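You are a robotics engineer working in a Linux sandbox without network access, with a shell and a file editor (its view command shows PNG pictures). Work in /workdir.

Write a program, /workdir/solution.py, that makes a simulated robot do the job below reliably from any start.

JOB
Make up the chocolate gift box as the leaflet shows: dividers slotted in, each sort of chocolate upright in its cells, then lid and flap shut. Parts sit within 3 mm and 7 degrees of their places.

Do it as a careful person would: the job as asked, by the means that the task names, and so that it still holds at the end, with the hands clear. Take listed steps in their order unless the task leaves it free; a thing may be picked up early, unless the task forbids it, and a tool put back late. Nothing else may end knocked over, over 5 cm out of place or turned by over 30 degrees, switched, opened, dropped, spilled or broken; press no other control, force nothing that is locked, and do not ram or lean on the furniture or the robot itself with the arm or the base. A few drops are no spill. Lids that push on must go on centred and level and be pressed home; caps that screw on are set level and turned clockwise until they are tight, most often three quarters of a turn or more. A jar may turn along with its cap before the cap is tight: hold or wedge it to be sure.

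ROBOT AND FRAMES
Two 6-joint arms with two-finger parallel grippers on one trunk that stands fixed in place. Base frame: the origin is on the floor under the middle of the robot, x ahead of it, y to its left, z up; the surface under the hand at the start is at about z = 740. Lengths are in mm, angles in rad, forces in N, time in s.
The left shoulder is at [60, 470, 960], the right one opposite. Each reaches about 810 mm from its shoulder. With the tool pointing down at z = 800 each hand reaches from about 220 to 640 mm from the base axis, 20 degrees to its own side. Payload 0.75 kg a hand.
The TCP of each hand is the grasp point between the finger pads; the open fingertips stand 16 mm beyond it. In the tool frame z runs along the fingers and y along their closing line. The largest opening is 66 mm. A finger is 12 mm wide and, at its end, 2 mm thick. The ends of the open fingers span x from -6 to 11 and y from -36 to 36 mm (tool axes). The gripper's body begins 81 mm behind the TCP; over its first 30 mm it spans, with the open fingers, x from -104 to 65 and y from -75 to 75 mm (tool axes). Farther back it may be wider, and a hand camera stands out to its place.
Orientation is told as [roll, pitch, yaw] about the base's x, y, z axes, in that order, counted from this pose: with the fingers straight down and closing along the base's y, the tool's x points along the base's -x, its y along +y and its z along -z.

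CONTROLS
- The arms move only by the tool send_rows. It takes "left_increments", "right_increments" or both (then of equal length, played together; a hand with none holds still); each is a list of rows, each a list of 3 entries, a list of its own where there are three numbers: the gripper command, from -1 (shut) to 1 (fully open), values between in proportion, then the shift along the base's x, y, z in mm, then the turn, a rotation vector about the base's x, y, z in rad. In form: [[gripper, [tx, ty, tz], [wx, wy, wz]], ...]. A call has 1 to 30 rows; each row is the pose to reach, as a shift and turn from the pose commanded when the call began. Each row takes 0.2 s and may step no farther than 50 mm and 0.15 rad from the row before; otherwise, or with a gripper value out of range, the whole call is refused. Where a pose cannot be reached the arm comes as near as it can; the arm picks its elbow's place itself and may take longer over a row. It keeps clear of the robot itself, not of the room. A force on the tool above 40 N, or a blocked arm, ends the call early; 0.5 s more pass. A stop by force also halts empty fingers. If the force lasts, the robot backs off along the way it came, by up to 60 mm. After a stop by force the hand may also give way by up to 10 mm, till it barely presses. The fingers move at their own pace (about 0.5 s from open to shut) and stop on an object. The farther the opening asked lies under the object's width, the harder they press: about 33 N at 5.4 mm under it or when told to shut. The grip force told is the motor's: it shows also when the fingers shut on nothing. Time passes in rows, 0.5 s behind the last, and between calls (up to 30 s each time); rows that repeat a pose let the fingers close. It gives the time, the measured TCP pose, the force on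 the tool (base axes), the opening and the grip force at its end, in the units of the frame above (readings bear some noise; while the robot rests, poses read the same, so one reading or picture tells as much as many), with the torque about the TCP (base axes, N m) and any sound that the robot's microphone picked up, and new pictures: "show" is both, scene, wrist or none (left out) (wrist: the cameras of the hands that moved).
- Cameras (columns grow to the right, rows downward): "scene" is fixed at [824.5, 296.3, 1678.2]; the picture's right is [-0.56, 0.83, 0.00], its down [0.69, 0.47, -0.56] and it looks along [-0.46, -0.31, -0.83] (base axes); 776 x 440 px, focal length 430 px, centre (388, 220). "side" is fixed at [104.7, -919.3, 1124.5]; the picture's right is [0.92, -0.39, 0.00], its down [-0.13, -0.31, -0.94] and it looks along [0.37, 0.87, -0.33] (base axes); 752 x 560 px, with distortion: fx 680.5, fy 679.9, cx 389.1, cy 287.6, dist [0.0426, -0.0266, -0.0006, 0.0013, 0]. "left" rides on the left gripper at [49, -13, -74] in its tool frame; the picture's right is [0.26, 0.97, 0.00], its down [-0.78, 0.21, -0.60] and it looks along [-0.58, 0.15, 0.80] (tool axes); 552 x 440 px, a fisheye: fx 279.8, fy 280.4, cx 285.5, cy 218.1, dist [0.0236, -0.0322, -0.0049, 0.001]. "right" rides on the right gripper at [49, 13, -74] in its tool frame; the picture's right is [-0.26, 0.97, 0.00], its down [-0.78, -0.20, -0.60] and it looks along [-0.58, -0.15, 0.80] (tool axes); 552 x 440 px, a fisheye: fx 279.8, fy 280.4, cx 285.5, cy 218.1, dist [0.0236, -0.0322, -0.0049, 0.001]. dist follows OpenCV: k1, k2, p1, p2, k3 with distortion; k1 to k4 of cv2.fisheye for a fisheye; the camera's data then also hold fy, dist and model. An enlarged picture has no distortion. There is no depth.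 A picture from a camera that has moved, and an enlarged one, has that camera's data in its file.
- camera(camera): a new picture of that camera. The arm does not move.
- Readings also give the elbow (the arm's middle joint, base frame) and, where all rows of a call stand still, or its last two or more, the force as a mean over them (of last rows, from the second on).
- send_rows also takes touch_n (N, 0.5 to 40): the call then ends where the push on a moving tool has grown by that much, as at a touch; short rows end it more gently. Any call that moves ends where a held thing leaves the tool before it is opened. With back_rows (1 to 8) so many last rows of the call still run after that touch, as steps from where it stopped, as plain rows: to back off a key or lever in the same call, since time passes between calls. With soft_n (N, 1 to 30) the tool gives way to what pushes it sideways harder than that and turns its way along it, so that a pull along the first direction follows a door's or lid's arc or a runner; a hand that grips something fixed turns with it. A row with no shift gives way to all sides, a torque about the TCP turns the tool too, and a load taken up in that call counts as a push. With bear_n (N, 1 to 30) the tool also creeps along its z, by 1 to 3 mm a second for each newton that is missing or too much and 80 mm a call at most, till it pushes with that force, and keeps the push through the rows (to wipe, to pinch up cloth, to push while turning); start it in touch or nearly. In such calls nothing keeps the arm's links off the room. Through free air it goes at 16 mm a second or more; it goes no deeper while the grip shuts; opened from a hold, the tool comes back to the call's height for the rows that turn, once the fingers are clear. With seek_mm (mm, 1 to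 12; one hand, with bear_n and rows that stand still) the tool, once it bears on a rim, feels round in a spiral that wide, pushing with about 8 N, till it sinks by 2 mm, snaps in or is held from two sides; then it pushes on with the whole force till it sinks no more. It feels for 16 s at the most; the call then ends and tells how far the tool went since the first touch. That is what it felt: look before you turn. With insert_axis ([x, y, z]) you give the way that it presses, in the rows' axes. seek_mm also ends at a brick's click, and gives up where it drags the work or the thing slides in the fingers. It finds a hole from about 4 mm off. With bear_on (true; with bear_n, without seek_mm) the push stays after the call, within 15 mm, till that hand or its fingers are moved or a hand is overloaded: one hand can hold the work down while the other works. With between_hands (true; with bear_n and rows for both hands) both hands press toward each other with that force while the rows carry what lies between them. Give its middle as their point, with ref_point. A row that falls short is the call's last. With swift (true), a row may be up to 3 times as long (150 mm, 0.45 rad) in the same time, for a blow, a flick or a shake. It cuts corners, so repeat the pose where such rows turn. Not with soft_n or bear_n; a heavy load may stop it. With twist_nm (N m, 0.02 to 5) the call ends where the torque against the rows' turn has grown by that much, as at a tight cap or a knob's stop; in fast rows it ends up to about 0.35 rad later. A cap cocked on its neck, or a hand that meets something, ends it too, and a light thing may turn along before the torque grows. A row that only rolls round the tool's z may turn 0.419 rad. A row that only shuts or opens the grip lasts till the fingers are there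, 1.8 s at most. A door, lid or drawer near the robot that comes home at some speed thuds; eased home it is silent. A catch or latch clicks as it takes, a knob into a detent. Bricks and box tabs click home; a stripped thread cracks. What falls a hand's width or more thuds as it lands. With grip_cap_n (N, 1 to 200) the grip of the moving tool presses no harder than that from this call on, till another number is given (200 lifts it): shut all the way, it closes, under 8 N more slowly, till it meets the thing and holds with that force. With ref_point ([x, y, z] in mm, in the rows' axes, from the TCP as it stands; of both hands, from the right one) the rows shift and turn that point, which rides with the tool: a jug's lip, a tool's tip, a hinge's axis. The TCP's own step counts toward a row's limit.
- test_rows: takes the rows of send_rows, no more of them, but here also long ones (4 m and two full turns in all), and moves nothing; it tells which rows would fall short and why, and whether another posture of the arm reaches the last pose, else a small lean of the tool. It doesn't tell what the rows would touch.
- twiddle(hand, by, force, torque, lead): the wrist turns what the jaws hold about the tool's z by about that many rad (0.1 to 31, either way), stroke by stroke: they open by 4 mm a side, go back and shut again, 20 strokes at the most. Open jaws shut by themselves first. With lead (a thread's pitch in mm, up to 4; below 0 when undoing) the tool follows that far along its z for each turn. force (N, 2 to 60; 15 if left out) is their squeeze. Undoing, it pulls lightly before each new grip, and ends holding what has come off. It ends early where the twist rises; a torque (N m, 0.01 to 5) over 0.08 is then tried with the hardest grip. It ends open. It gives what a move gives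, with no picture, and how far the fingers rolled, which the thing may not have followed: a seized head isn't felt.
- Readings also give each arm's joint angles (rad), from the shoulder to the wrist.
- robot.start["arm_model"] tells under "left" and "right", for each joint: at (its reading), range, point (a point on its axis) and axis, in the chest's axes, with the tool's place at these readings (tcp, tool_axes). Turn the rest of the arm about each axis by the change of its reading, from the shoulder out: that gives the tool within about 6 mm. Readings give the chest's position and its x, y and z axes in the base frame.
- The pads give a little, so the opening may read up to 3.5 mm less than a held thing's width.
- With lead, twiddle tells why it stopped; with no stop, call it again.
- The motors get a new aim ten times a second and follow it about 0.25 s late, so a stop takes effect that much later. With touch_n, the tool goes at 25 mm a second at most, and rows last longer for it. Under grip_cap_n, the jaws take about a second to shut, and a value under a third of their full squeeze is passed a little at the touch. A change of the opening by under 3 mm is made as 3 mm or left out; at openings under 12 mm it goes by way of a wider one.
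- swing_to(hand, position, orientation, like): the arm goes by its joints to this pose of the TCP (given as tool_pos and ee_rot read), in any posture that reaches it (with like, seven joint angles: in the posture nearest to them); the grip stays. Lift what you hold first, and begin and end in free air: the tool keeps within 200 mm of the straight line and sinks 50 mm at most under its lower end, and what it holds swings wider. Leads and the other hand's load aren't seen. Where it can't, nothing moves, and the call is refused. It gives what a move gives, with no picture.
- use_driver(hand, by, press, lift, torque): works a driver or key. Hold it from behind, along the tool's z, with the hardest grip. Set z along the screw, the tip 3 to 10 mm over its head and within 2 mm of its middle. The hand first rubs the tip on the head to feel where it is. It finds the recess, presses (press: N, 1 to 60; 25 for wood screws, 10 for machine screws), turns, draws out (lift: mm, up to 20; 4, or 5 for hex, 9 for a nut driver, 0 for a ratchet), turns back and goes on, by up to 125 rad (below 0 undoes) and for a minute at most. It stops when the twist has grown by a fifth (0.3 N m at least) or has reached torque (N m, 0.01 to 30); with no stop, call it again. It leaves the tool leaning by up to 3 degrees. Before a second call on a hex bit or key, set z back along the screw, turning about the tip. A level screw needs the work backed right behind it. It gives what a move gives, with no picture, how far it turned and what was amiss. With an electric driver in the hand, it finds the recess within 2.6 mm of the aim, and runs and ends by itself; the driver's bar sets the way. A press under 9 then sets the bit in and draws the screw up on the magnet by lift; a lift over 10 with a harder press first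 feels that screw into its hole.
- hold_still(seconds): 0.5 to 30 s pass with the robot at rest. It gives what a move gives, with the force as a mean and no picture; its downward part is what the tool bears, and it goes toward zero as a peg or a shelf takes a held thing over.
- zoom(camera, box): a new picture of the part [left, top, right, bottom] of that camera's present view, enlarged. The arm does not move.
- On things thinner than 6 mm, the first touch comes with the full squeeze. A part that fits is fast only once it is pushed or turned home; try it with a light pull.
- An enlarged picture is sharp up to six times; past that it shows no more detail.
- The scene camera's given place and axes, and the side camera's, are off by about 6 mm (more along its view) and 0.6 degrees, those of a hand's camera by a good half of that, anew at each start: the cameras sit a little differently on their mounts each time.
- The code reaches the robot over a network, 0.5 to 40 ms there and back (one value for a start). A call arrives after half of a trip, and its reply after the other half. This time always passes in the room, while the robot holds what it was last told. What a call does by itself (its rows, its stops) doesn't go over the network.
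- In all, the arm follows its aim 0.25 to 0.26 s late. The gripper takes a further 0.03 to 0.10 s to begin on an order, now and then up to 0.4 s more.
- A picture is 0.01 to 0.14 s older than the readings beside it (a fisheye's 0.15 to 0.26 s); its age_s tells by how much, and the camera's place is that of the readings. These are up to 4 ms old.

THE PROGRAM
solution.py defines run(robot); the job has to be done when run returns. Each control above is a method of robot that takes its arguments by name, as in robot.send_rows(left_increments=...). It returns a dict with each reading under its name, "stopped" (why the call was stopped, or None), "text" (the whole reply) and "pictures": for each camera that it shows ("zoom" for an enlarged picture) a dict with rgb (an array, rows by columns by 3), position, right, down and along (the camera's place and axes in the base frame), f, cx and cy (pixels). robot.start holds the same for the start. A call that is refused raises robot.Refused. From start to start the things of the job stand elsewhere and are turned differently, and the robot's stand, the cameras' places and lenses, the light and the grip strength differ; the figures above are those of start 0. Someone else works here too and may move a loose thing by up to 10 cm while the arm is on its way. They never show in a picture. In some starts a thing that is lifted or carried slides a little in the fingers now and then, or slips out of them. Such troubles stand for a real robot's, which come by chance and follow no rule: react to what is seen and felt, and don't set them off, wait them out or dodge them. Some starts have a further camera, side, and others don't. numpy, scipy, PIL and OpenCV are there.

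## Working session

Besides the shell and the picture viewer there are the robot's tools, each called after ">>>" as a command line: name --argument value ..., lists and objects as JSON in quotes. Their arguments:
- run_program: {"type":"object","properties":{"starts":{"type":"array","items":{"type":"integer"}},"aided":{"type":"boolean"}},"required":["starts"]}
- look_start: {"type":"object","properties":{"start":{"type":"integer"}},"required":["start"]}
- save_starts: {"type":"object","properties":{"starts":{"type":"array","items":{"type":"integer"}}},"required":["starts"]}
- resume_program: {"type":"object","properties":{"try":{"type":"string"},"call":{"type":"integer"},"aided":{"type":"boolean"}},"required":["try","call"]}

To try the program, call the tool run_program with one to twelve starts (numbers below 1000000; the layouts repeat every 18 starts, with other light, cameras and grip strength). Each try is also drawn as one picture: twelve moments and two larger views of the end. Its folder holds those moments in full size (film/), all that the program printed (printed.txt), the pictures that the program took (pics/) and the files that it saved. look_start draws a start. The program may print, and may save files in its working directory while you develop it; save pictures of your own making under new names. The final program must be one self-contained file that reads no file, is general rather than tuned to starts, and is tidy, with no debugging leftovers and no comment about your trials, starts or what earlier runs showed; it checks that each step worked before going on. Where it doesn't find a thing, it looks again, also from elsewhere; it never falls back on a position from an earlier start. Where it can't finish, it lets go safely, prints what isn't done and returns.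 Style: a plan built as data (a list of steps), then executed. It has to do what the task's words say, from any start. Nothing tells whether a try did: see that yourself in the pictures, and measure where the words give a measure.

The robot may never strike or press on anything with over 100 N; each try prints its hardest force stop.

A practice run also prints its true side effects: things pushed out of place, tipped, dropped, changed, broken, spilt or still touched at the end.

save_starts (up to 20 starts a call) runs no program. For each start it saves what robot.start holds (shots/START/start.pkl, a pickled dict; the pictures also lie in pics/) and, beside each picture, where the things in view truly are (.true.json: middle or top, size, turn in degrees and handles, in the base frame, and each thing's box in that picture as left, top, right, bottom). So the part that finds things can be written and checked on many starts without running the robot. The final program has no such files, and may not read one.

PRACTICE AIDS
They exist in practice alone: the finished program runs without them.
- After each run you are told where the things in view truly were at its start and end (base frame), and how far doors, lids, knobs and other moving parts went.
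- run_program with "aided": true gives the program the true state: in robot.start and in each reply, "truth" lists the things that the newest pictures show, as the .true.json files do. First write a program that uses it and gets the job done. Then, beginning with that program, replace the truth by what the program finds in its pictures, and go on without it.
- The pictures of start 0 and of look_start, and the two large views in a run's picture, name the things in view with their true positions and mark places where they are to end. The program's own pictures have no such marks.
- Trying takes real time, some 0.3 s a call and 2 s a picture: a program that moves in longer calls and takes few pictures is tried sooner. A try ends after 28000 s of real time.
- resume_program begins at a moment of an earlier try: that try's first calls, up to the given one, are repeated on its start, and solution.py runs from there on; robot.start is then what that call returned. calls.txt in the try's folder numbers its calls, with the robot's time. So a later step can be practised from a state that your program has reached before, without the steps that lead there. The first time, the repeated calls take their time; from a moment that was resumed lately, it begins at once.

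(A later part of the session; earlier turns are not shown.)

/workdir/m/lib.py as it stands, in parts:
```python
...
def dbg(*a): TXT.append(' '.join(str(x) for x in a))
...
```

```bash
cd /workdir; cat > dr.sh <<'EOF'
for r in "$@"; do echo "=== $r"; sed -n '/^== ready/,$p' runs/$r/dbg.txt | grep "^DROP\|^again\|^RESULT\|^!!\|^   stray\|^   pinch\|^== drop" | sed "s/('box', //; s/'divz', \[\], //; s/\.0\b//g; s/ real .*//; s/'//g; s/  */ /g" | cut -c1-135; done
EOF
bash dr.sh 049_start301 049_start309 049_start316; cat runs/049_start301/printed.txt; tail -3 runs/049_start301/dbg.txt | cut -c1-200
```

```text
=== 049_start301
== drop0 call 286 pic 94 t 562.5
DROP 0 star [352, 16, 757], [(sta, [-61, 2, 17], 89)])
 strays star[-53. -4. 41.]94 star[-53. -25. 42.]96
!! the star chocolate isnt where it was pic 96
again 0 star [352, 16, 757], [(sta, [-61, 2, 17], 89)])
 strays star[-63. 4. 17.]85 star[-53. -23. 44.]98
 stray star [-61.9 3.1 20.4] [-0.9 0.4 -0. ] [(star, [300, 49, 757], 89)]
 pinch 4.8 right [-0.1 0.2 7.5] [-0.1 0.1 -1. ] along 1 35.5 25 True
 pinched 14.1 True [0.6 2. 0. ]
 stray nut [-55.6 -5.2 18.3] [-1. 0.1 0.1] [(star, [292, 62, 757], 96)]
!! the fingers have no room to pinch the nut chocolate pic 100
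again 0 star [344, 25, 757], [(sta, [-63, 3, 17], 96)])
 strays star[-68. 5. 11.]85 star[-53. -25. 39.]94
 stray star [-65.9 1.1 21.8] [-0.9 0.4 -0.1] [(star, [292, 62, 757], 96)]
!! the fingers have no room to pinch the star chocolate pic 102
RESULT 0 FAILED [344, 25, 757], [(sta, [-68, 8, 17], 96)])
=== 049_start309
== drop0 call 320 pic 110 t 599.6
DROP 0 star [335, 25, 757], [(sta, [-13, -2, 17], 96)])
 strays star[-15. 0. 21.]96
 stray star [-15.1 1.7 18.9] [-0.1 -1. -0.1] [(star, [322, 32, 757], 96)]
 pinch 2.3 left [-0.3 -0.7 7.5] [ 0. 0. -1.] along 1 29.5 25 True
 pinched 24.4 True [0.5 0. 0. ]
RESULT 0 picked at 0 [335, 25, 757], [(sta, [-14, -5, 62], 95)])
== drop1 call 341 pic 114 t 646
DROP 1 star [335, 25, 757], [(sta, [60, 39, 16], 0)])
 strays
RESULT 1 no stray; packed 1 2 [335, 25, 757], [])
== drop2 call 358 pic 117 t 690.9
DROP 2 foil [335, 25, 757], [])
 strays foil[20. 40. 16.]90
 stray foil [20.3 38.3 19.2] [-0. 1. -0.1] []
 pinch 3.6 left [-0.2 -0.5 7.5] [ 0. 0. -1.] along 1 28 25.5 True
 pinched 25.2 True [0.5 0.2 0. ]
!! the left arm stopped: stopped in row 5 (left hand): the held thing left the tool; the commanded pose is now the measured one pic 120
again 2 foil [335, 26, 757], [])
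 strays foil[20. 37. 17.]91
 stray foil [20.5 35.8 21.6] [-0. 1. -0.] []
 pinch 2.9 left [-1. -2.8 3. ] [ 0. 0. -1.] along 0 31 28.5 True
 pinched 22.4 True [1.4 0.2 0. ]
!! the left arm stopped: stopped in row 4 (left hand): the held thing left the tool; the commanded pose is now the measured one pic 123
again 2 foil [335, 26, 757], [])
 strays foil[24. 37. 18.]90
 stray foil [25.1 35.7 24.7] [-0. 1. -0.1] []
 pinch 1.3 left [0. 0. 6.] [ 0. 0. -1.] along 1 32.5 25.5 True
 pinched 0 True [3.1 4.3 0. ]
 stray foil [25.8 35.6 19.1] [0. 1. 0.] []
 pinch 7.3 left [-0.3 -0.9 10.5] [ 0. 0. -1.] along 1 32.5 25.5 False
 pinched 22.1 True [1.7 1.3 0. ]
 stray foil [21.3 35.7 19.3] [ 0. 1. -0.] []
 pinch 6 right [0.9 2.8 5.2] [ 0.1 0.2 -1. ] along 0 31 27.5 True
 pinched 24.2 False [2.7 0.8 0. ]
!! the right arm stopped: stopped in row 1 (right hand): the held thing left the tool; the commanded pose is now the measured one pic 1
RESULT 2 FAILED [335, 26, 757], [])
=== 049_start316
== drop0 call 347 pic 109 t 632
DROP 0 nut [352, 21, 757], [(nut, [-62, 34, 21], 44)])
 strays nut[-53. 31. 41.]81
 stray nut [-63.9 34.7 23.4] [ 0.1 0.2 -1. ] [(nut , [318, 81, 761], 44)]
 pinch 1.4 left [-0. -0.5 6. ] [ 0. 0. -1.] along 0.1 35.5 28.5 True
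 pinched 22.1 True [1.7 2.1 0. ]
 stray nut [-61.1 34.6 41.4] [-0. 1. 0.] [(nut , [325, 88, 761], 52)]
 pinch 0.1 left [0. 0. 0.] [ 0. 0. -1.] along 0 35.5 29.5 True
 pinched 1 True [0.1 2.3 0. ]
 stray nut [-57.5 35.8 43.7] [-0.1 1. 0.1] [(nut , [325, 88, 761], 52)]
 pinch 0.1 left [0. 0. 0.] [ 0. 0. -1.] along 0 35.5 29.5 True
 pinched 0 True [1.1 1. 0. ]
 stray nut [-57.4 35.9 44.7] [-0. 1. 0.] [(nut , [325, 88, 761], 52)]
 pinch 0.1 left [0. 0. 0.] [ 0. 0. -1.] along 0 35.5 29.5 True
 pinched 0 False [1.5 3.2 0. ]
!! the nut chocolate cant be pinched pic 118
again 0 nut [355, 22, 757], [(nut, [-61, 41, 21], 52)])
 strays nut[-55. 33. 37.]169
 stray nut [-56.4 37.2 44.3] [-1. -0. -0.2] [(nut , [325, 88, 761], 52)]
 pinch 0 left [0. 0. 0.] [ 0. 0. -1.] along 0 35.5 29.5 True
 pinched 0 True [1. 0.6 0. ]
 stray nut [-62.7 36. 16.5] [ 0.1 0.1 -1. ] [(nut , [325, 88, 761], 52)]
 pinch 5.9 left [2.9 0.6 7.5] [ 0. 0. -1.] along 0 29.5 27.5 True
 pinched 25.4 True [2. 2.2 0. ]
!! the left arm stopped: stopped in row 5 (left hand): the held thing left the tool; the commanded pose is now the measured one pic 123
again 0 nut [356, 21, 757], [(nut, [-63, 40, 21], 60)])
 strays nut[-56. 37. 39.]98
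 stray nut [-59.4 30.8 46.5] [0. 1. 0.] [(nut , [325, 87, 761], 60)]
 pinch 0.1 left [0. 0. 0.] [ 0. 0. -1.] along 0 35.5 29.5 True
 pinched 0 True [1.3 0.1 0. ]
 stray foil [-63.3 35.9 44. ] [-0.3 -0.2 -0.9] [(nut , [325, 87, 761], 60)]
 pinch 0.1 left [0.2 0.2 0. ] [ 0. 0. -1.] along 0.3 37 30 True
 pinched 0.5 False [1.4 0.5 0. ]
 stray nut [-59.4 41.8 20.4] [ 0.2 -0.2 -1. ] [(nut , [325, 87, 761], 60)]
 pinch 2 left [0. 0. 7.5] [ 0. 0. -1.] along 0 32.5 27.5 True
 pinched 13 False [2. 0.7 0. ]
 stray nut [-58.6 35.6 41.6] [ 0. -1. 0.2] [(nut , [324, 88, 758], 90)]
 pinch 0.1 left [0. 0. 0.] [ 0. 0. -1.] along 0 35.5 29.5 True
 pinched 0.7 True [0.7 0.3 0. ]
!! the nut chocolate cant be pinched pic 132
RESULT 0 FAILED [356, 21, 757], [(nut, [-64, 49, 18], 90)])
   stray star [-65.9   1.1  21.8] [-0.9  0.4 -0.1] [('star', [292.0, 62.0, 757.0], 96)]
!! the fingers have no room to pinch the star chocolate pic 102
RESULT 0 FAILED ('box', [344.0, 25.0, 757.0], 'divz', [], [('sta', [-68, 8, 17], 96)])
```

```bash
cd /workdir; bash dr.sh 049_start303 049_start224 049_start310 | grep -v "^== drop" | cut -c1-110
```

```text
=== 049_start303
DROP 0 nut [335, 51, 757], [(nut, [17, 34, 17], 90)])
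 strays star[12. 37. 17.]173
 stray nut [13.7 35.3 21.8] [ 1. -0. 0.] [(nut , [365, 75, 757], 90)]
 pinch 2.1 left [-1.1 0.6 9. ] [ 0. 0. -1.] along 1 28 22 True
 pinched 22.4 True [1. 0.1 0. ]
!! the left arm stopped: stopped in row 4 (left hand): the held thing left the tool; the commanded pose is now
again 0 nut [335, 52, 757], [(nut, [18, 33, 17], 90)])
 strays nut[12. 39. 17.]101
 stray nut [16. 35.1 20.9] [1. 0. 0.2] [(nut , [366, 74, 757], 90)]
 pinch 3 left [-3.6 -1.4 6.3] [-0.1 0.1 -1. ] along 0.9 29.5 22.5 True
 pinched 23.5 True [0.9 0.6 0. ]
RESULT 0 picked at 1 [335, 52, 757], [(nut, [20, 39, 60], 88)])
DROP 1 nut [335, 52, 757], [(nut, [27, 33, 18], 90)])
 strays nut[27. 35. 17.]100
 stray nut [22.5 34.7 19. ] [-1. -0. -0.1] [(nut , [373, 70, 758], 90)]
 pinch 2.6 left [-1. -2.9 7.5] [ 0. 0. -1.] along 1 26.5 21.5 True
 pinched 23.5 True [0.8 0.2 0. ]
 stray nut [22.8 35.8 42.1] [-1. -0.1 0.2] [(nut , [373, 77, 757], 90)]
 pinch 0.1 left [0. 0. 0.] [ 0. 0. -1.] along 0 35.5 29.5 True
 pinched 0 True [0.4 0.3 0. ]
 stray nut [26.7 36. 46.9] [ 1. -0. 0.2] []
 pinch 0 left [0. 0. 0.] [ 0. 0. -1.] along 0 35.5 29.5 True
 pinched 0 True [0.7 0.5 0. ]
 stray nut [18.4 33.8 20.8] [ 0. -1. 0.2] [(nut , [373, 77, 757], 90)]
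 pinch 2.8 left [1.3 2.4 7.5] [ 0. 0. -1.] along 1 25 22 True
 pinched 0 True [1.8 4.1 0. ]
!! the nut chocolate cant be pinched pic 130
again 1 nut [335, 52, 757], [(nut, [23, 37, 18], 90)])
 strays nut[20. 38. 18.]173
 stray nut [22.4 37.3 18.4] [ 0.2 -0. -1. ] [(nut , [372, 74, 758], 90)]
 pinch 3.5 left [-1.1 2.8 6. ] [ 0. 0. -1.] along 0.1 32.5 28 True
 pinched 31.9 True [0.3 0.3 0. ]
 stray nut [24.2 35.7 44.2] [0. 1. 0.1] [(nut , [369, 77, 758], 90)]
 pinch 0.1 left [0. 0. 0.] [ 0. 0. -1.] along 0 35.5 29.5 True
 pinched 0 True [0.8 0.2 0. ]
 stray nut [23.2 33.4 20.1] [ 0.4 -0. -0.9] [(nut , [369, 77, 758], 90)]
 pinch 6 left [-1. 3.1 4.3] [ 0.1 -0. -1. ] along 0.3 31 29 True
 pinched 25.7 True [0.2 0.2 0. ]
RESULT 1 picked at 1 [334, 54, 757], [(nut, [24, 46, 60], 91)])
DROP 2 nut [334, 54, 757], [(nut, [-20, -3, 20], 118)])
 strays nut[-22. -8. 39.]157
 stray nut [-25.6 -5.5 16.3] [-0.1 0.1 -1. ] [(nut , [314, 64, 760], 118)]
 pinch 8 left [ 0.4 0.3 10.4] [-0.1 -0.1 -1. ] along 0.2 37 26.5 False
 pinched 23.8 True [1.7 0.2 0. ]
 stray nut [-18.3 -0.4 13.1] [-0. 0. -1.] [(nut , [316, 62, 756], 180)]
 pinch 5.8 left [0. 0. 7.5] [ 0. 0. -1.] along 0 29.5 27.5 True
 pinched 25.9 True [0.5 0.6 0. ]
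RESULT 2 picked at 0 [333, 52, 757], [(nut, [-21, -1, 56], 179)])
DROP 3 nut [333, 52, 757], [(nut, [6, 25, 38], 180)])
 strays foil[ 3. 27. 38.]170
 stray nut [ 2.7 26.8 37.1] [ 0. 0. -1.] [(nut , [349, 74, 778], 180)]
 pinch 0 left [0. 0. 0.] [ 0. 0. -1.] along 0 35.5 29.5 True
 pinched 25.9 True [0.7 0.4 0. ]
RESULT 3 picked at 0 [333, 52, 757], [(nut, [6, 28, 81], 180)])
DROP 4 nut [333, 52, 757], [(nut, [17, 36, 18], 90)])
 strays nut[12. 40. 16.]179
 stray nut [14.1 40. 44.6] [ 1. 0. -0.2] [(nut , [364, 78, 758], 90)]
 pinch 0 left [0. 0. 0.] [ 0. 0. -1.] along 0 35.5 29.5 True
 pinched 0 True [0.6 0.2 0. ]
 stray nut [14.8 36.5 24.1] [ 1. -0. 0.] [(nut , [364, 78, 758], 90)]
 pinch 1.9 left [-2.8 -1.9 6. ] [ 0. 0. -1.] along 1 28 21.5 True
 pinched 22.4 True [0.6 0.1 0. ]
!! the left arm stopped: stopped in row 4 (left hand): the held thing left the tool; the commanded pose is now
again 4 nut [333, 52, 757], [(nut, [16, 36, 17], 90)])
 strays nut[12. 38. 16.]179
 stray nut [14.8 36.2 22.3] [ 0.2 0.1 -1. ] [(nut , [363, 78, 757], 90)]
 pinch 1.6 left [0. 0. 7.5] [ 0. 0. -1.] along 0 34 27.5 True
 pinched 0 True [0.6 2.1 0. ]
 stray nut [16. 36.7 20.4] [1. 0.1 0.2] [(nut , [365, 77, 757], 90)]
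 pinch 6.9 left [0. 0. 9.] [ 0. 0. -1.] along 0 29.5 22.5 False
 pinched 20.8 True [0.2 0.3 0. ]
 stray nut [16.1 35.7 20.9] [1. 0.1 0.2] [(nut , [367, 80, 758], 90)]
 pinch 5 left [-3.3 -1.8 6.3] [-0.1 0.1 -1. ] along 1 29.5 23 True
 pinched 23.5 True [0.7 0.4 0. ]
RESULT 4 picked at 1 [335, 57, 757], [(nut, [18, 41, 59], 91)])
DROP 5 nut [335, 57, 757], [(nut, [23, 37, 16], 0)])
 strays
RESULT 5 no stray; packed 1 2 [335, 57, 757], [])
DROP 6 star [335, 57, 757], [(sta, [-63, 37, 17], 92)])
 strays nut[-54. 41. 18.]96
 stray nut [-53.7 45.6 18.7] [ 1. -0. 0.] [(star, [296, 123, 757], 92)]
 pinch 8.1 left [-0.6 -1.1 8.8] [ 0.1 0.1 -1. ] along 0 28 23 False
 pinched 20.5 True [1.5 2.3 0. ]
 stray nut [-55.4 36.3 16.7] [-1. -0.1 -0.1] [(star, [296, 132, 757], 90)]
 pinch 8.2 left [ 0. 0. 10.5] [ 0. 0. -1.] along 0 23.5 20.5 False
 pinched 16.7 True [0.9 1.5 0. ]
!! the left arm stopped: stopped in row 4 (left hand): the held thing left the tool; the commanded pose is now
again 6 star [329, 67, 757], [(sta, [-64, 38, 17], 90)])
 strays nut[-54. 42. 19.]97
 stray nut [-52.1 39.4 41.2] [ 1. -0. -0.2] [(star, [293, 135, 757], 90)]
 pinch 0 left [0. 0. 0.] [ 0. 0. -1.] along 0 35.5 29.5 True
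 pinched 0 True [1.4 0.9 0. ]
 stray nut [-53.9 35.8 18.1] [ 1. 0. -0.] [(star, [293, 135, 757], 90)]
 pinch 7.9 left [ 0. 0. 10.5] [ 0. 0. -1.] along 0 23.5 20.5 False
 pinched 17.8 True [0.5 0.3 0. ]
 stray nut [-54.1 36.2 17.3] [ 1. 0. -0.] [(star, [293, 138, 757], 90)]
 pinch 8 left [ 0. 0. 10.5] [ 0. 0. -1.] along 0 23.5 20.5 False
 pinched 18.1 True [0.6 0.7 0. ]
 stray nut [-54.1 35.6 17.5] [ 1. 0.1 -0. ] [(star, [291, 141, 757], 90)]
 pinch 8.4 left [ 2.7 -1.3 10.5] [ 0. 0. -1.] along 0 23.5 20.5 False
 pinched 16.2 True [1.1 0.1 0. ]
!! the nut chocolate cant be pinched pic 178
again 6 star [326, 80, 757], [(sta, [-63, 37, 17], 90)])
 strays nut[-56. 41. 17.]102
 stray nut [-54.9 49.3 17. ] [-0. -1. -0.2] [(star, [289, 147, 757], 90)]
!! the fingers have no room to pinch the nut chocolate pic 180
RESULT 6 FAILED [326, 80, 757], [(sta, [-65, 41, 17], 90)])
=== 049_start224
DROP 0 star [334, 104, 757], [])
 strays star[-20. 38. 18.]97
 stray star [-19.1 38. 19.4] [ 0.6 -0.8 -0.1] []
 pinch 2.4 left [ 3. -0.1 7.5] [ 0. 0. -1.] along 1 29.5 24.5 True
 pinched 24.7 True [0.5 0.4 0. ]
RESULT 0 picked at 0 [334, 103, 757], [])
DROP 1 star [334, 103, 757], [])
 strays nut[ 27. -40. 17.]160
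 stray nut [ 23.8 -42.8 23.5] [ 0. -0. -1.] []
 pinch 1.3 left [0. 0. 6.] [ 0. 0. -1.] along 0 34 28.5 True
 pinched 22.3 True [1.1 0.9 0. ]
!! the left arm stopped: stopped in row 5 (left hand): the held thing left the tool; the commanded pose is now
again 1 star [335, 103, 757], [])
 strays nut[ 15. -45. 15.]177
 stray nut [ 14.9 -46.5 14.4] [ 0. -0.1 -1. ] []
 pinch 9.7 left [ 3.6 0.2 10.2] [-0.1 0.1 -1. ] along 0.2 28 23.5 False
 pinched 23 False [1. 3.6 0. ]
 stray nut [ 22.1 -46. 12.5] [-0. -0. -1.] []
 pinch 9.6 left [-0.2 3. 10.5] [ 0. 0. -1.] along 0 29.5 27 False
 pinched 25 False [3.1 3.5 0. ]
 stray nut [ 25.3 -40.1 16.9] [-0.1 -0. -1. ] []
 pinch 4.1 left [0. 0. 7.5] [ 0. 0. -1.] along 0 31 27.5 True
 pinched 24.8 False [3.6 2.3 0. ]
 stray nut [ 21.4 -39. 14.6] [-0. -0. -1.] []
 pinch 4.3 left [-2.9 -0.6 7.5] [ 0. 0. -1.] along 0 31 27.5 True
 pinched 25.4 True [1. 0.2 0. ]
RESULT 1 picked at 1 [337, 102, 757], [])
DROP 2 nut [337, 102, 757], [])
 strays star[-25. 3. 19.]96
 stray star [-24.8 5.6 17.2] [-0.1 1. -0.1] []
 pinch 7.5 left [ 0. 0. 10.5] [ 0. 0. -1.] along 0 25 20.5 False
 pinched 16.6 True [0.6 0.8 0. ]
!! the star chocolate isnt where it was pic 119
again 2 nut [337, 102, 757], [])
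 strays star[-25. 3. 20.]96
 stray star [-24.5 5.3 17.5] [-0.2 1. -0. ] []
 pinch 7.4 left [ 0. 0. 10.5] [ 0. 0. -1.] along 0 25 20.5 False
 pinched 18.4 True [0.4 0.2 0. ]
 stray nut [-19.5 -5.8 18.2] [ 0.4 -0.9 -0. ] []
 pinch 3.6 left [3.1 0.5 9. ] [ 0. 0. -1.] along 1 25 22 True
 pinched 0 False [2.3 3.8 0. ]
 stray nut [-16.6 -8.7 19.3] [ 0.1 -1. 0.1] []
 pinch 2.9 left [0.8 2.1 8.7] [-0. -0.1 -1. ] along 1 28 22 True
 pinched 0 False [2.9 3.8 0. ]
 stray nut [-16.1 -8.7 19.5] [ 0.2 -1. 0. ] []
 pinch 2.9 left [0.3 1.4 8.8] [-0. -0.1 -1. ] along 1 28 21.5 True
 pinched 0 False [3.9 2.6 0. ]
!! the nut chocolate cant be pinched pic 128
again 2 nut [334, 82, 757], [])
 strays star[-17. 2. 20.]97
 stray star [-17.1 3.8 19.9] [-0.3 1. -0.1] []
 pinch 5 left [ 2.9 -0. 8.2] [ 0.2 -0. -1. ] along 1 28 24.5 True
 pinched 24.7 True [0.7 0.1 0. ]
RESULT 2 picked at 2 [335, 82, 757], [])
DROP 3 star [335, 82, 757], [])
 strays star[ 15. -45. 41.]101
 stray star [ 14.4 -37.9 17.7] [-0. 1. -0.1] []
 pinch 4.6 left [0.2 0.5 7.5] [ 0. 0. -1.] along 1 26.5 24.5 True
 pinched 24.8 True [0.9 0. 0. ]
RESULT 3 picked at 0 [334, 83, 757], [])
DROP 4 star [334, 83, 757], [])
 strays star[57. 43. 17.]96
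 stray star [57.2 44.3 16.1] [ 0. 1. -0.1] []
 pinch 8.2 left [-0.2 -0.4 10.4] [ 0.1 0.1 -1. ] along 1 28 23.5 False
 pinched 25 True [1.9 0.1 0. ]
 stray star [64.2 33.2 18.6] [-0.2 0. -1. ] []
 pinch 7.4 left [-1.1 0.6 10.5] [ 0. 0. -1.] along 0.2 28 21 False
 pinched 18 True [1.2 0.8 0. ]
 stray star [61.2 32.5 18.4] [ 0.1 0.2 -1. ] []
 pinch 3.4 left [-0.2 0.1 7.5] [ 0. 0. -1.] along 0 31 28 True
 pinched 18.5 True [1.5 1.4 0. ]
!! the left arm stopped: stopped in row 4 (left hand): the held thing left the tool; the commanded pose is now
again 4 star [333, 84, 757], [])
 strays star[66. 42. 19.]97
 stray nut [65.5 34. 23.9] [ 0. -0. -1.] []
 pinch 1.2 left [0. 0. 6.] [ 0. 0. -1.] along 0 35.5 28.5 True
 pinched 0 True [1.7 1.6 0. ]
 stray star [64.2 44.9 18.8] [ 0.1 1. -0.1] []
 pinch 8.1 left [-0.2 -0.4 10.4] [ 0.1 0.1 -1. ] along 1 28 22.5 False
 pinched 20.5 True [0.2 0.1 0. ]
 stray nut [64.5 34.7 19.8] [-0.3 0.9 -0.2] []
 pinch 7.4 left [ 0. 1.2 10.5] [ 0. 0. -1.] along 1 28 22 False
 pinched 19.8 True [1.4 0.4 0. ]
 stray star [64. 46.8 16.9] [ 0.1 1. -0. ] []
 pinch 9.5 left [ 0. 0. 10.5] [ 0.1 0.2 -1. ] along 0 26.5 22.5 False
 pinched 19.8 True [0.7 0.2 0. ]
!! the left arm stopped: stopped in row 3 (left hand): the held thing left the tool; the commanded pose is now
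again 4 star [341, 88, 757], [])
 strays nut[60. 34. 18.]176
 stray nut [62.5 36.1 15.9] [ 0.1 -0.1 -1. ] []
 pinch 6.1 left [-2. -2.5 7.4] [ 0.1 -0. -1. ] along 0 31 27.5 True
 pinched 20.2 True [2.1 1.5 0. ]
!! the left arm stopped: stopped in row 1 (left hand): the held thing left the tool; the commanded pose is now
RESULT 4 FAILED [341, 88, 757], [])
=== 049_start310
DROP 0 nut [342, 23, 757], [(sta, [-15, 36, 16], 0), (nut, [4, 47, 40], 72)])
 strays nut[-3. 50. 41.]89 star[-22. 42. 17.]15
 stray nut [-2. 50.9 42.4] [0.9 0.2 0.3] [(nut , [364, 69, 780], 72)]
 pinch 1.2 left [0. 0. 0.] [ 0. 0.1 -1. ] along 0 34 29.5 True
 pinched 26.1 True [0.4 0.2 0. ]
RESULT 0 picked at 0 [342, 24, 757], [(sta, [-16, 38, 16], 0), (nut, [4, 47, 83], 73)])
DROP 1 nut [342, 23, 757], [(sta, [-16, 37, 16], 0), (nut, [-56, -44, 16], 0)])
 strays nut[-62. -39. 16.]1
 stray nut [-62. -38.5 15.2] [ 0. -0. 1.] [(nut , [269, 18, 756], 0)]
 pinch 6.7 right [0. 0. 6.] [-0. 0.2 -1. ] along 0 29.5 27.5 True
 pinched 26.5 True [0.3 0.2 0. ]
RESULT 1 picked at 0 [342, 24, 757], [(nut, [-55, -41, 56], 0)])
DROP 2 nut [342, 24, 757], [(nut, [-17, -11, 18], 90)])
 strays nut[-24. -3. 18.]100
 stray nut [-23.2 -8.9 18.2] [-0. -1. 0.2] [(nut , [318, 29, 758], 90)]
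 pinch 5.4 right [ 0.4 -0.3 4.4] [-0.1 0.1 -1. ] along 0 29.5 27.5 True
 pinched 22.2 False [2.7 2.5 0. ]
 stray nut [-14.6 -2.8 20.5] [0. 1. 0.] [(nut , [338, 27, 757], 90)]
 pinch 2.1 left [-0.7 -1.3 9. ] [ 0. 0. -1.] along 1 28 21.5 True
 pinched 0 True [6.3 5.4 0. ]
 stray nut [-14.9 -6.8 23.3] [ 0. -1. -0.1] [(nut , [335, 22, 757], 90)]
 pinch 1.3 left [0.2 0.4 6. ] [ 0. 0. -1.] along 1 28 21.5 True
 pinched 21.8 True [1.7 0.5 0. ]
!! the left arm stopped: stopped in row 4 (left hand): the held thing left the tool; the commanded pose is now
again 2 nut [351, 20, 757], [(nut, [-8, -11, 17], 90)])
 strays nut[-14. -6. 20.]91
 stray nut [-14.2 -6.4 19.4] [ 0. 1. -0.2] [(nut , [335, 21, 757], 90)]
 pinch 2.7 left [0.2 0.4 8.9] [-0.1 -0.1 -1. ] along 1 28 21.5 True
 pinched 0 True [2.4 2.1 0. ]
 stray nut [-14.5 -5.8 17.4] [-0. 1. 0.1] [(nut , [331, 15, 757], 90)]
 pinch 8.1 right [-1.3 0.7 10.3] [ 0.1 -0.1 -1. ] along 0 26.5 20.5 False
 pinched 18.7 False [4.1 3.7 0. ]
 stray nut [-15. -5.6 19.3] [-0. 1. -0.1] [(nut , [330, 16, 757], 90)]
 pinch 7.2 right [ 0. 0. 10.5] [ 0. 0. -1.] along 0 26.5 20.5 False
 pinched 18.7 True [1.2 0.6 0. ]
 stray nut [-15.5 -6.1 22.3] [-0. 1. -0.] [(nut , [331, 17, 757], 90)]
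 pinch 1.7 left [-0.4 -0.9 7.5] [ 0. 0. -1.] along 1 28 21.5 True
 pinched 20.7 True [1. 0.8 0. ]
!! the left arm stopped: stopped in row 3 (left hand): the held thing left the tool; the commanded pose is now
again 2 nut [348, 16, 757], [(nut, [-10, -12, 17], 90)])
 strays nut[-16. -6. 18.]104
 stray nut [-15. -7.1 16.7] [-1. -0. 0.1] [(nut , [331, 17, 757], 90)]
 pinch 8.2 right [ 1.5 -0.8 10.7] [ 0.1 -0.1 -1. ] along 1 28 21 False
 pinched 18.7 True [1.7 1.5 0. ]
 stray nut [-15.4 -3.6 20.2] [ 0. 1. -0.] [(nut , [332, 19, 757], 90)]
 pinch 2.4 left [-0.5 -0.9 7.5] [ 0. 0. -1.] along 1 25 21.5 True
 pinched 23.4 True [0.2 0.7 0. ]
RESULT 2 picked at 2 [348, 16, 757], [(nut, [-11, -8, 60], 87)])
DROP 3 nut [348, 16, 757], [(nut, [-60, -11, 16], 180)])
 strays nut[-66. -6. 16.]177
 stray nut [-66. -6.5 14.3] [ 0. -0.1 -1. ] [(nut , [287, 41, 756], 180)]
 pinch 9 right [ 3.7 -0.1 10.2] [-0.1 0.1 -1. ] along 0.2 26.5 22 False
 pinched 19.5 False [2.8 2.6 0. ]
 stray star [-64.3 -0.9 13.3] [ 0. 0. -1.] [(nut , [291, 45, 756], 180)]
 pinch 6.6 left [0. 0. 9.] [-0.2 -0. -1. ] along 0 31 27.5 True
 pinched 25.4 True [0.9 0.1 0. ]
RESULT 3 picked at 0 [348, 16, 757], [(sta, [-14, 44, 16], 0), (nut, [-55, -1, 59], 180)])
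DROP 4 star [348, 16, 757], [(nut, [-9, -1, 16], 180)])
 strays nut[-14. 4. 18.]172
 stray nut [-14.6 3.3 11.7] [ 0. -0. -1.] [(nut , [337, 26, 756], 180)]
 pinch 10.4 left [-0.7 -1. 10.3] [ 0.1 0.1 -1. ] along 0.1 28 25 False
 pinched 25.4 True [1.3 1.8 0. ]
 stray nut [-20.3 0.1 14.8] [-0. -0. -1.] [(nut , [330, 25, 756], 180)]
 pinch 4.3 right [0. 0. 6.] [ 0. 0. -1.] along 0 32.5 28.5 True
 pinched 25.7 True [0.7 1.1 0. ]
RESULT 4 picked at 0 [347, 16, 757], [(nut, [-14, -5, 54], 180)])
DROP 5 nut [347, 16, 757], [(nut, [22, -9, 16], 180)])
 strays nut[16. -5. 16.]176
 stray nut [15.6 -5.9 15.6] [-0. -0. -1.] [(nut , [359, 4, 756], 180)]
 pinch 10.2 left [ 3. 1.2 10.3] [-0. -0.1 -1. ] along 0.1 26.5 25 False
 pinched 21.8 True [1.5 1.1 0. ]
 stray nut [18.8 -3.2 16. ] [-0. 0. -1.] [(nut , [363, 4, 756], 180)]
 pinch 4.1 left [2.9 0.8 6. ] [ 0. 0. -1.] along 0 32.5 28 True
 pinched 25.4 True [0.2 0.6 0. ]
RESULT 5 picked at 0 [348, 16, 757], [(sta, [-14, 43, 16], 0), (nut, [27, -2, 56], 179)])
DROP 6 nut [348, 16, 757], [(nut, [-59, 39, 16], 180)])
 strays nut[-59. 32. 40.]87
 stray nut [-64.4 43.6 15. ] [ 0. -0. -1.] [(nut , [311, 84, 756], 180)]
 pinch 5.5 right [ 0.7 -2.8 6.8] [-0.1 0.2 -1. ] along 0 32.5 27.5 True
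 pinched 25.4 False [1.7 0. 0. ]
 stray nut [-63.1 42.2 16.8] [-0. -0. -1.] [(nut , [312, 82, 756], 180)]
 pinch 4.1 left [0. 0. 7.5] [-0. 0.2 -1. ] along 0 31 27.5 True
 pinched 25 True [0.7 1.1 0. ]
RESULT 6 picked at 0 [348, 16, 757], [(nut, [-57, 45, 60], 180)])
DROP 7 nut [348, 16, 757], [(nut, [3, 22, 38], 180)])
 strays nut[-2. 27. 38.]177
 stray nut [-2.1 27. 36.8] [-0. -0. -1.] [(nut , [359, 41, 778], 180)]
 pinch 0 left [0. 0. 0.] [ 0. 0. -1.] along 0 35.5 29.5 True
 pinched 26.1 True [0.9 0.6 0. ]
RESULT 7 picked at 0 [348, 16, 757], [(nut, [4, 27, 80], 180)])
DROP 8 nut [348, 16, 757], [(nut, [-58, -39, 18], 90)])
 strays nut[-63. -35. 20.]86
 stray nut [-63.7 -34.9 20. ] [-0. -1. 0.1] [(nut , [276, 15, 758], 90)]
 pinch 4.1 right [ 0.4 -0.2 2.9] [-0.1 0.1 -1. ] along 0 31 28.5 True
 pinched 22.2 True [2.8 1.9 0. ]
!! the right arm stopped: stopped in row 1 (right hand): the held thing left the tool; the commanded pose is n
again 8 nut [347, 15, 757], [(nut, [-55, -40, 17], 90)])
 strays nut[-60. -36. 20.]80
 stray nut [-60.9 -35.8 22.4] [ 0. -1. 0.1] [(nut , [277, 12, 757], 90)]
 pinch 1.9 left [1. 2. 7.5] [ 0. 0. -1.] along 1 28 22 True
 pinched 0 True [0.6 1.2 0. ]
 stray nut [-60.8 -34.7 19.8] [ 0. -1. 0.] [(nut , [280, 20, 757], 90)]
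 pinch 2.6 left [0.6 1.1 7.7] [ 0.1 0.1 -1. ] along 1 28 22 True
 pinched 0 True [3.2 5.8 0. ]
 stray nut [-59.1 -33.9 37.1] [-0.1 -1. -0.2] [(nut , [281, 22, 757], 90)]
 pinch 0 right [0. 0. 0.] [ 0. 0. -1.] along 0 35.5 29.5 True
 pinched 0 True [1.1 0.4 0. ]
 stray nut [-60. -35.7 17.4] [-0. -1. 0.2] [(nut , [281, 22, 757], 90)]
 pinch 5.8 right [0. 0. 6.] [ 0.1 0.2 -1. ] along 0 29.5 26.5 True
 pinched 25 True [1. 0.1 0. ]
RESULT 8 picked at 1 [351, 24, 757], [(nut, [-57, -37, 56], 90)])
```

```bash
cd /workdir && ls && wc -l src/*.py && cat src/n_stock.py
```

```text
__pycache__
dev.py
dr.sh
e1.py
e10.py
e11.py
e12.py
e13.py
e14.py
e15.py
e2.py
e20.py
e21.py
e3.py
e4.py
e5.py
e6.py
e7.py
e8.py
e9.py
ed.py
ends.py
fin.sh
kin0.pkl
lib0.py
m
mdbg.py
mdbg2.py
mdbg3.py
meas.py
mk.sh
mock.py
mont.py
off.py
p1.py
p2.py
p3.py
p4.py
pics
r.py
reg.sh
res.py
rs.py
runs
sh.py
shots
solution.py
solution_047.py
src
src_040
src_047
start0
t1.py
t10.py
t11.py
t12.py
t13.py
t14.py
t15.py
t16.py
t17.py
t18.py
t19.py
t2.py
t20.py
t21.py
t22.py
t23.py
t24.py
t25.py
t26.py
t27.py
t28.py
t29.py
t3.py
t30.py
t31.py
t32.py
t33.py
t34.py
t35.py
t36.py
t37.py
t38.py
t39.py
t4.py
t40.py
t41.py
t42.py
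t43.py
t44.py
t45.py
t46.py
t47.py
t48.py
t49.py
t5.py
t50.py
t51.py
t52.py
t53.py
t54.py
t55.py
t56.py
t57.py
t58.py
t6.py
t60.py
t61.py
t62.py
t7.py
t70.py
t71.py
t72.py
t73.py
t74.py
t75.py
t76.py
t77.py
t78.py
t79.py
t8.py
t80.py
t81.py
t82.py
t83.py
t84.py
t85.py
t86.py
t9.py
t90.py
t91.py
v
vis0.py
    96 src/a_base.py
   175 src/b_arm.py
   180 src/c_view.py
   157 src/d_solids.py
   231 src/e_choc.py
   126 src/f_hand.py
   109 src/g_bench.py
   258 src/h_worker.py
   139 src/i_survey.py
   112 src/j_box.py
   164 src/k_div.py
   388 src/l_pack.py
   119 src/m_lid.py
   210 src/n_stock.py
    47 src/z_run.py
  2511 total


# ------------------------------------------------------------------ chocolates that have fallen into the box

def nearest_cell(point):
    """The cell that is nearest to a point of the box, and the level way from there to its middle."""
    ways = [(place - point) * [1, 1, 0] for _, place in CELLS]
    cell = int(norm(ways, axis=1).argmin())
    return cell, ways[cell]


def rank_strays(bench, view, box, point, perched):
    """The chocolates that may lie in a cell, or be perched on the dividers, in line of sight with a point."""
    def possible(each):
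        cell, way = nearest_cell(carry(inv(box), each.middle))
        return (cell in bench.packed or abs(way).max() > 5) if perched else abs(way).max() < 9

    middle = view.ground(view.spot(point), box[2, 3] + FLOOR + DIVIDER_HIGH * perched + RADIUS)
    view = view.without(bench.covers(box, view.pose[:3, 3], middle))
    rest = view.without([carry(box @ each.pose, each.hull(1.5)) for each in bench.packed.values()])
    rivals = rank_chocolates(view, rest_guesses([middle - RADIUS * UP]), 11, 1.5, 0.12, not perched)
    return [(merit, each) for merit, each in rivals if possible(each) and deeply_coloured(rest, each)]


def find_strays(bench, view, box):
    """The chocolates that a view from above shows out of place in the box, the surest first."""
    places = ([(place, False) for cell, (_, place) in enumerate(CELLS) if cell not in bench.packed]
              + [(np.array([x, y, LINER_TOP]), True) for x in range(-70, 71, 20) for y in range(-50, 51, 20)])
    rivals = [rival for place, perched in places
              for rival in rank_strays(bench, view, box, carry(box, place + RADIUS * UP), perched)]
    strays = []
    while likeliest(rivals):
        strays.append(likeliest(rivals))
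        sight = unit(strays[-1].middle - view.pose[:3, 3])
        rivals = [(merit, each) for merit, each in rivals if norm(np.cross(each.middle - strays[-1].middle, sight)) > 17]
    dbg("   strays", *[f"{each.sort}{carry(inv(box), each.middle).round()}{round(np.degrees(np.arccos(each.axis[2])))}" for each in strays])
    return [Chocolate(each.sort, bench.box @ inv(box) @ each.pose) for each in strays]


def see_stray(work, hand, chocolate):
    """Looks straight down on a chocolate in the box, and corrects what is known of it."""
    bench, middle = work.bench, carry(inv(work.bench.box), chocolate.middle)
    work.park(work.other(hand))
    hand.opening = OPEN
    work.travel(hand, work.viewpoint(hand, chocolate.middle, 160, azimuth=yaw_of(bench.box) + np.pi / 2))
    view = work.look_at_box(hand)
    box = work.see_box(view)
    found = likeliest([rival for perched in (False, True) for rival in rank_strays(bench, view, box, carry(box, middle), perched)])
    if found is None:
        raise Trouble(f"the {chocolate.sort} chocolate isn't where it was")
    chocolate.sort, chocolate.pose = found.sort, bench.box @ inv(box) @ found.pose
    dbg("   stray", found.sort, carry(inv(box), found.middle), found.axis @ box[:3, :3], truth_near(hand, found.middle))


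def chords(chocolate, tools, above):
    """The middle and the length of what the pads would close on, so far above the fingertips."""
    steps = np.arange(-20, 20.1, 0.5)
    radii, heights = np.transpose([(13.25, 0), (14.8, CUP_TOP), (RADIUS, 21), SHOULDERS[chocolate.sort]])
    points = carry(inv(chocolate.pose) @ tools, [[x, y, TIP - above] for x in (-4, 0, 4) for y in steps])
    inside = norm(points[..., :2], axis=-1) < np.interp(points[..., 2], heights, radii, left=0, right=0)
    inside = inside.reshape(len(tools), 3, -1).any(1)
    return inside @ steps / np.maximum(inside.sum(1), 1), inside.sum(1) / 2


def pinches(chocolate):
    """Ways to pinch a chocolate from above: tool poses, the widths that they meet, and whether they can bear it."""
    sides = 24 if abs(chocolate.axis[2]) > 0.7 else 4
    spins = np.arctan2(chocolate.axis[1], chocolate.axis[0]) + np.arange(sides) * 2 * np.pi / sides
    turns = np.array([tool_turn(spin, lean) @ about(0, cant) for spin in spins
                      for lean, cant in ((0, 0), (-0.25, 0), (0.25, 0), (0, -0.13), (0, 0.13))])
    tools = np.vstack([frame(turns, chocolate.middle + high * UP) @ flat(aside, 0, -TIP)
                       for high in np.arange(0, 10.6, 1.5) for aside in (-3, 0, 3)])
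    (middles, widths), (_, higher_up) = chords(chocolate, tools, 0), chords(chocolate, tools, 4.5)
    tools, some = shifted(tools, middles[:, None] * tools[:, :3, 1]), widths > 16
    return tools[some], np.maximum(widths, higher_up)[some], (widths - higher_up < 4.1)[some]


def plan_pinch(work, chocolate):
    """The best pinch whose fingertips stay inside the cell or well over the dividers, so that they can't catch one.

    Returns the hand, the tool pose, the opening, the width that it meets, and whether it can bear the chocolate.
    """
    box, options = work.bench.box, []
    place = CELLS[nearest_cell(carry(inv(box), chocolate.middle))[0]][1]
    tools, widths, firm = pinches(chocolate)
    aside = carry(tools, [TIP * UP])[:, 0] - chocolate.middle
    base = 5 * ~firm + 6 * np.arccos(-tools[:, 2, 2]) + norm(aside[:, :2], axis=1) / 6 + aside[:, 2] / 5
    for hand, opening in product(work.hands, np.arange(22, 39, 1.5)):
        tips = carry(inv(box) @ tools, [[x, side * (opening / 2 + 1.7), TIP] for x in (-5, 5) for side in (-1, 1)])
        safe = ((abs(tips - place)[..., :2].max(2) < PITCH / 2 - SKIN) | (tips[..., 2] > LINER_TOP + 3.5)).all(1)
        able = np.flatnonzero(safe & (opening > widths + 2 * firm - 0.5) & (opening < widths + 11))
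        if len(able):
            cost = (base[able] + 3 * np.maximum(1 - (opening - widths[able]) / 6, 0) ** 2
                    + work.rate(hand, tools[able], gripper_balls(opening), [chocolate, "hand"], least=-0.3, ample=2.5))
            best = able[cost.argmin()]
            options.append((cost.min(), hand, tools[best], opening, widths[best], firm[best]))
    cost, *pinch = min(options, key=lambda option: option[0], default=[np.inf])
    if not np.isfinite(cost):
        raise Trouble(f"the fingers have no room to pinch the {chocolate.sort} chocolate")
    dbg("   pinch", round(cost, 1), pinch[0].name, pinch[1][:3, 3] + TIP * pinch[1][:3, 2] - chocolate.middle, pinch[1][:3, 2], 'along', abs(pinch[1][:3, 1] @ chocolate.axis).round(1), *pinch[2:])
    return pinch


def pick_stray(work, chocolate):
    """Picks a chocolate out of the box. While the fingers get only its crest, they draw it to the middle of its cell."""
    bench = work.bench
    for _ in range(4):
        see_stray(work, work.right, chocolate)
        hand, tool, opening, width, firm = plan_pinch(work, chocolate)
        grip, (_, way) = inv(bench.box) @ tool, nearest_cell(carry(inv(bench.box), chocolate.middle))
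        work.park(work.other(hand))
        hand.opening = opening
        work.travel(hand, shifted(tool, 34 * UP))
        box = work.see_box(work.look_at_box(hand))
        hand.settle(box @ shifted(grip, 11 * UP), across=0.7, along=2, tries=7)
        hand.settle(box @ grip, across=0.8, along=0.8, tries=3)
        reached = hand.error(box @ grip)[:2].max() < 2
        hand.grip(0 if firm else width - 3, cap=5, rows=9)
        dbg("   pinched", hand.width, reached, hand.error(box @ grip))
        if firm and reached and abs(hand.width + 1 - width) < 3:
            lift_chocolate(work, hand, chocolate, inv(tool) @ chocolate.pose, 42)
            return hand, (box[2, 3] - TABLE) * UP
        if hand.width > 12:
            hand.settle(box @ shifted(grip, way), across=0.6, along=2, tries=4)
        release_in_cell(work, hand)
    raise Trouble(f"the {chocolate.sort} chocolate can't be pinched")


# ------------------------------------------------------------------ taking stock

def look_into_box(work, hand, attempt=0):
    """A view from straight above the open box, and the box's pose in it."""
    box, (dx, dy) = work.bench.box, sidestep(attempt) / 2
    work.park(work.other(hand))
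    hand.opening = OPEN
    work.travel(hand, work.viewpoint(hand, carry(box, [dx, dy + 10, 20]), 215, 0.12, yaw_of(box) + np.pi / 2 + dy / 50))
    view = work.look_at_box(hand)
    return view, work.see_box(view, 10)


def review_cells(work, view, box):
    """Notes anew which cells are filled as they should be; returns the chocolates in the box that are out of place."""
    for cell in range(len(CELLS)):
        note_cell(work.bench, cell, see_in_cell(work, view, box, cell))
    return find_strays(work.bench, view, box)


def inspect_box(work):
    """Checks every chocolate once more, and sets right what is amiss."""
    bench, hand = work.bench, work.right
    pack_chocolate(work, len(CELLS))
    view, box = look_into_box(work, hand)
    for cell, offset in enumerate([see_in_cell(work, view, box, cell) for cell in range(len(CELLS))]):
        if offset is None or norm(offset) > OFF_CENTRE + 0.2:
            work.park(work.other(hand))
            work.travel(hand, work.viewpoint(hand, carry(bench.box, CELLS[cell][1]), 150, azimuth=yaw_of(bench.box) + np.pi / 2))
            settle_cell(work, hand, cell)


def put_down(work, hand):
    """Lowers what the hand holds on to the table, as it hangs, and lets go."""
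    if hand.held != "box":
        lowest = (carry(hand.pose, hand.balls()[:, :3])[:, 2] - hand.balls()[:, 3]).min()
        load = carry(hand.pose @ hand.hold, hand.held_balls[:, :3].mean(0))
        goal = shifted(hand.pose, free_spots(work, hand)[0] - [*load[:2], lowest])
        work.travel(hand, shifted(goal, 25 * UP))
    else:
        work.bench.box = levelled(hand.pose @ hand.hold)
        goal = work.bench.box @ inv(hand.hold)
    hand.settle(goal, across=4, along=2, angle=0.06, tries=2)
    work.let_go(hand, hand.width + 14, 42)


def free_hands(work, keep_divider):
    """Gets both hands clear of the things; a divider may stay in the hand, as it can't stand on its own."""
    for hand in work.hands:
        if hand.held is not None and hand.width < (18 if isinstance(hand.held, Chocolate) else 0.6):
            hand.take(None)
        if hand.held == "box":
            put_down(work, hand)
        if hand.held is None and hand.stalled:
            release_in_cell(work, hand)
        if clearance(work.bench.obstacles(), hand.pose[None], hand.balls())[0] < 10:
            hand.move(hand.pose_at(work.raised(hand, hand.pose, hand.pose[2, 3] + 36)), step=8, learn=False)
    for hand in sorted(work.hands, key=lambda hand: -hand.pose[2, 3]):
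        if hand.held is not None and not (keep_divider and isinstance(hand.held, Divider)):
            put_down(work, hand)
        work.park(hand)


def take_stock(work, attempt):
    """After trouble, finds out anew where everything is."""
    bench = work.bench
    free_hands(work, keep_divider=True)
    if not bench.boards:
        return
    if len(bench.packed) == len(CELLS) and bench.lid < LID_OPEN:
        return see_lid(work, work.right)
    stood = bench.box
    try:
        view, box = look_into_box(work, work.right, attempt - 1)
    except Trouble:
        work.find_box()
        view, box = look_into_box(work, work.right)
    if work.left.held is None:
        strays = review_cells(work, view, box) if len(bench.seated) == len(SLOTS) else []
        survey(work, attempt)
        bench.chocolates = (strays + bench.chocolates)[:len(CELLS) - len(bench.packed)]
    if norm((bench.box - stood)[:2, 3]) > 30 and not bench.filled:
        draw_box_near(work)
```

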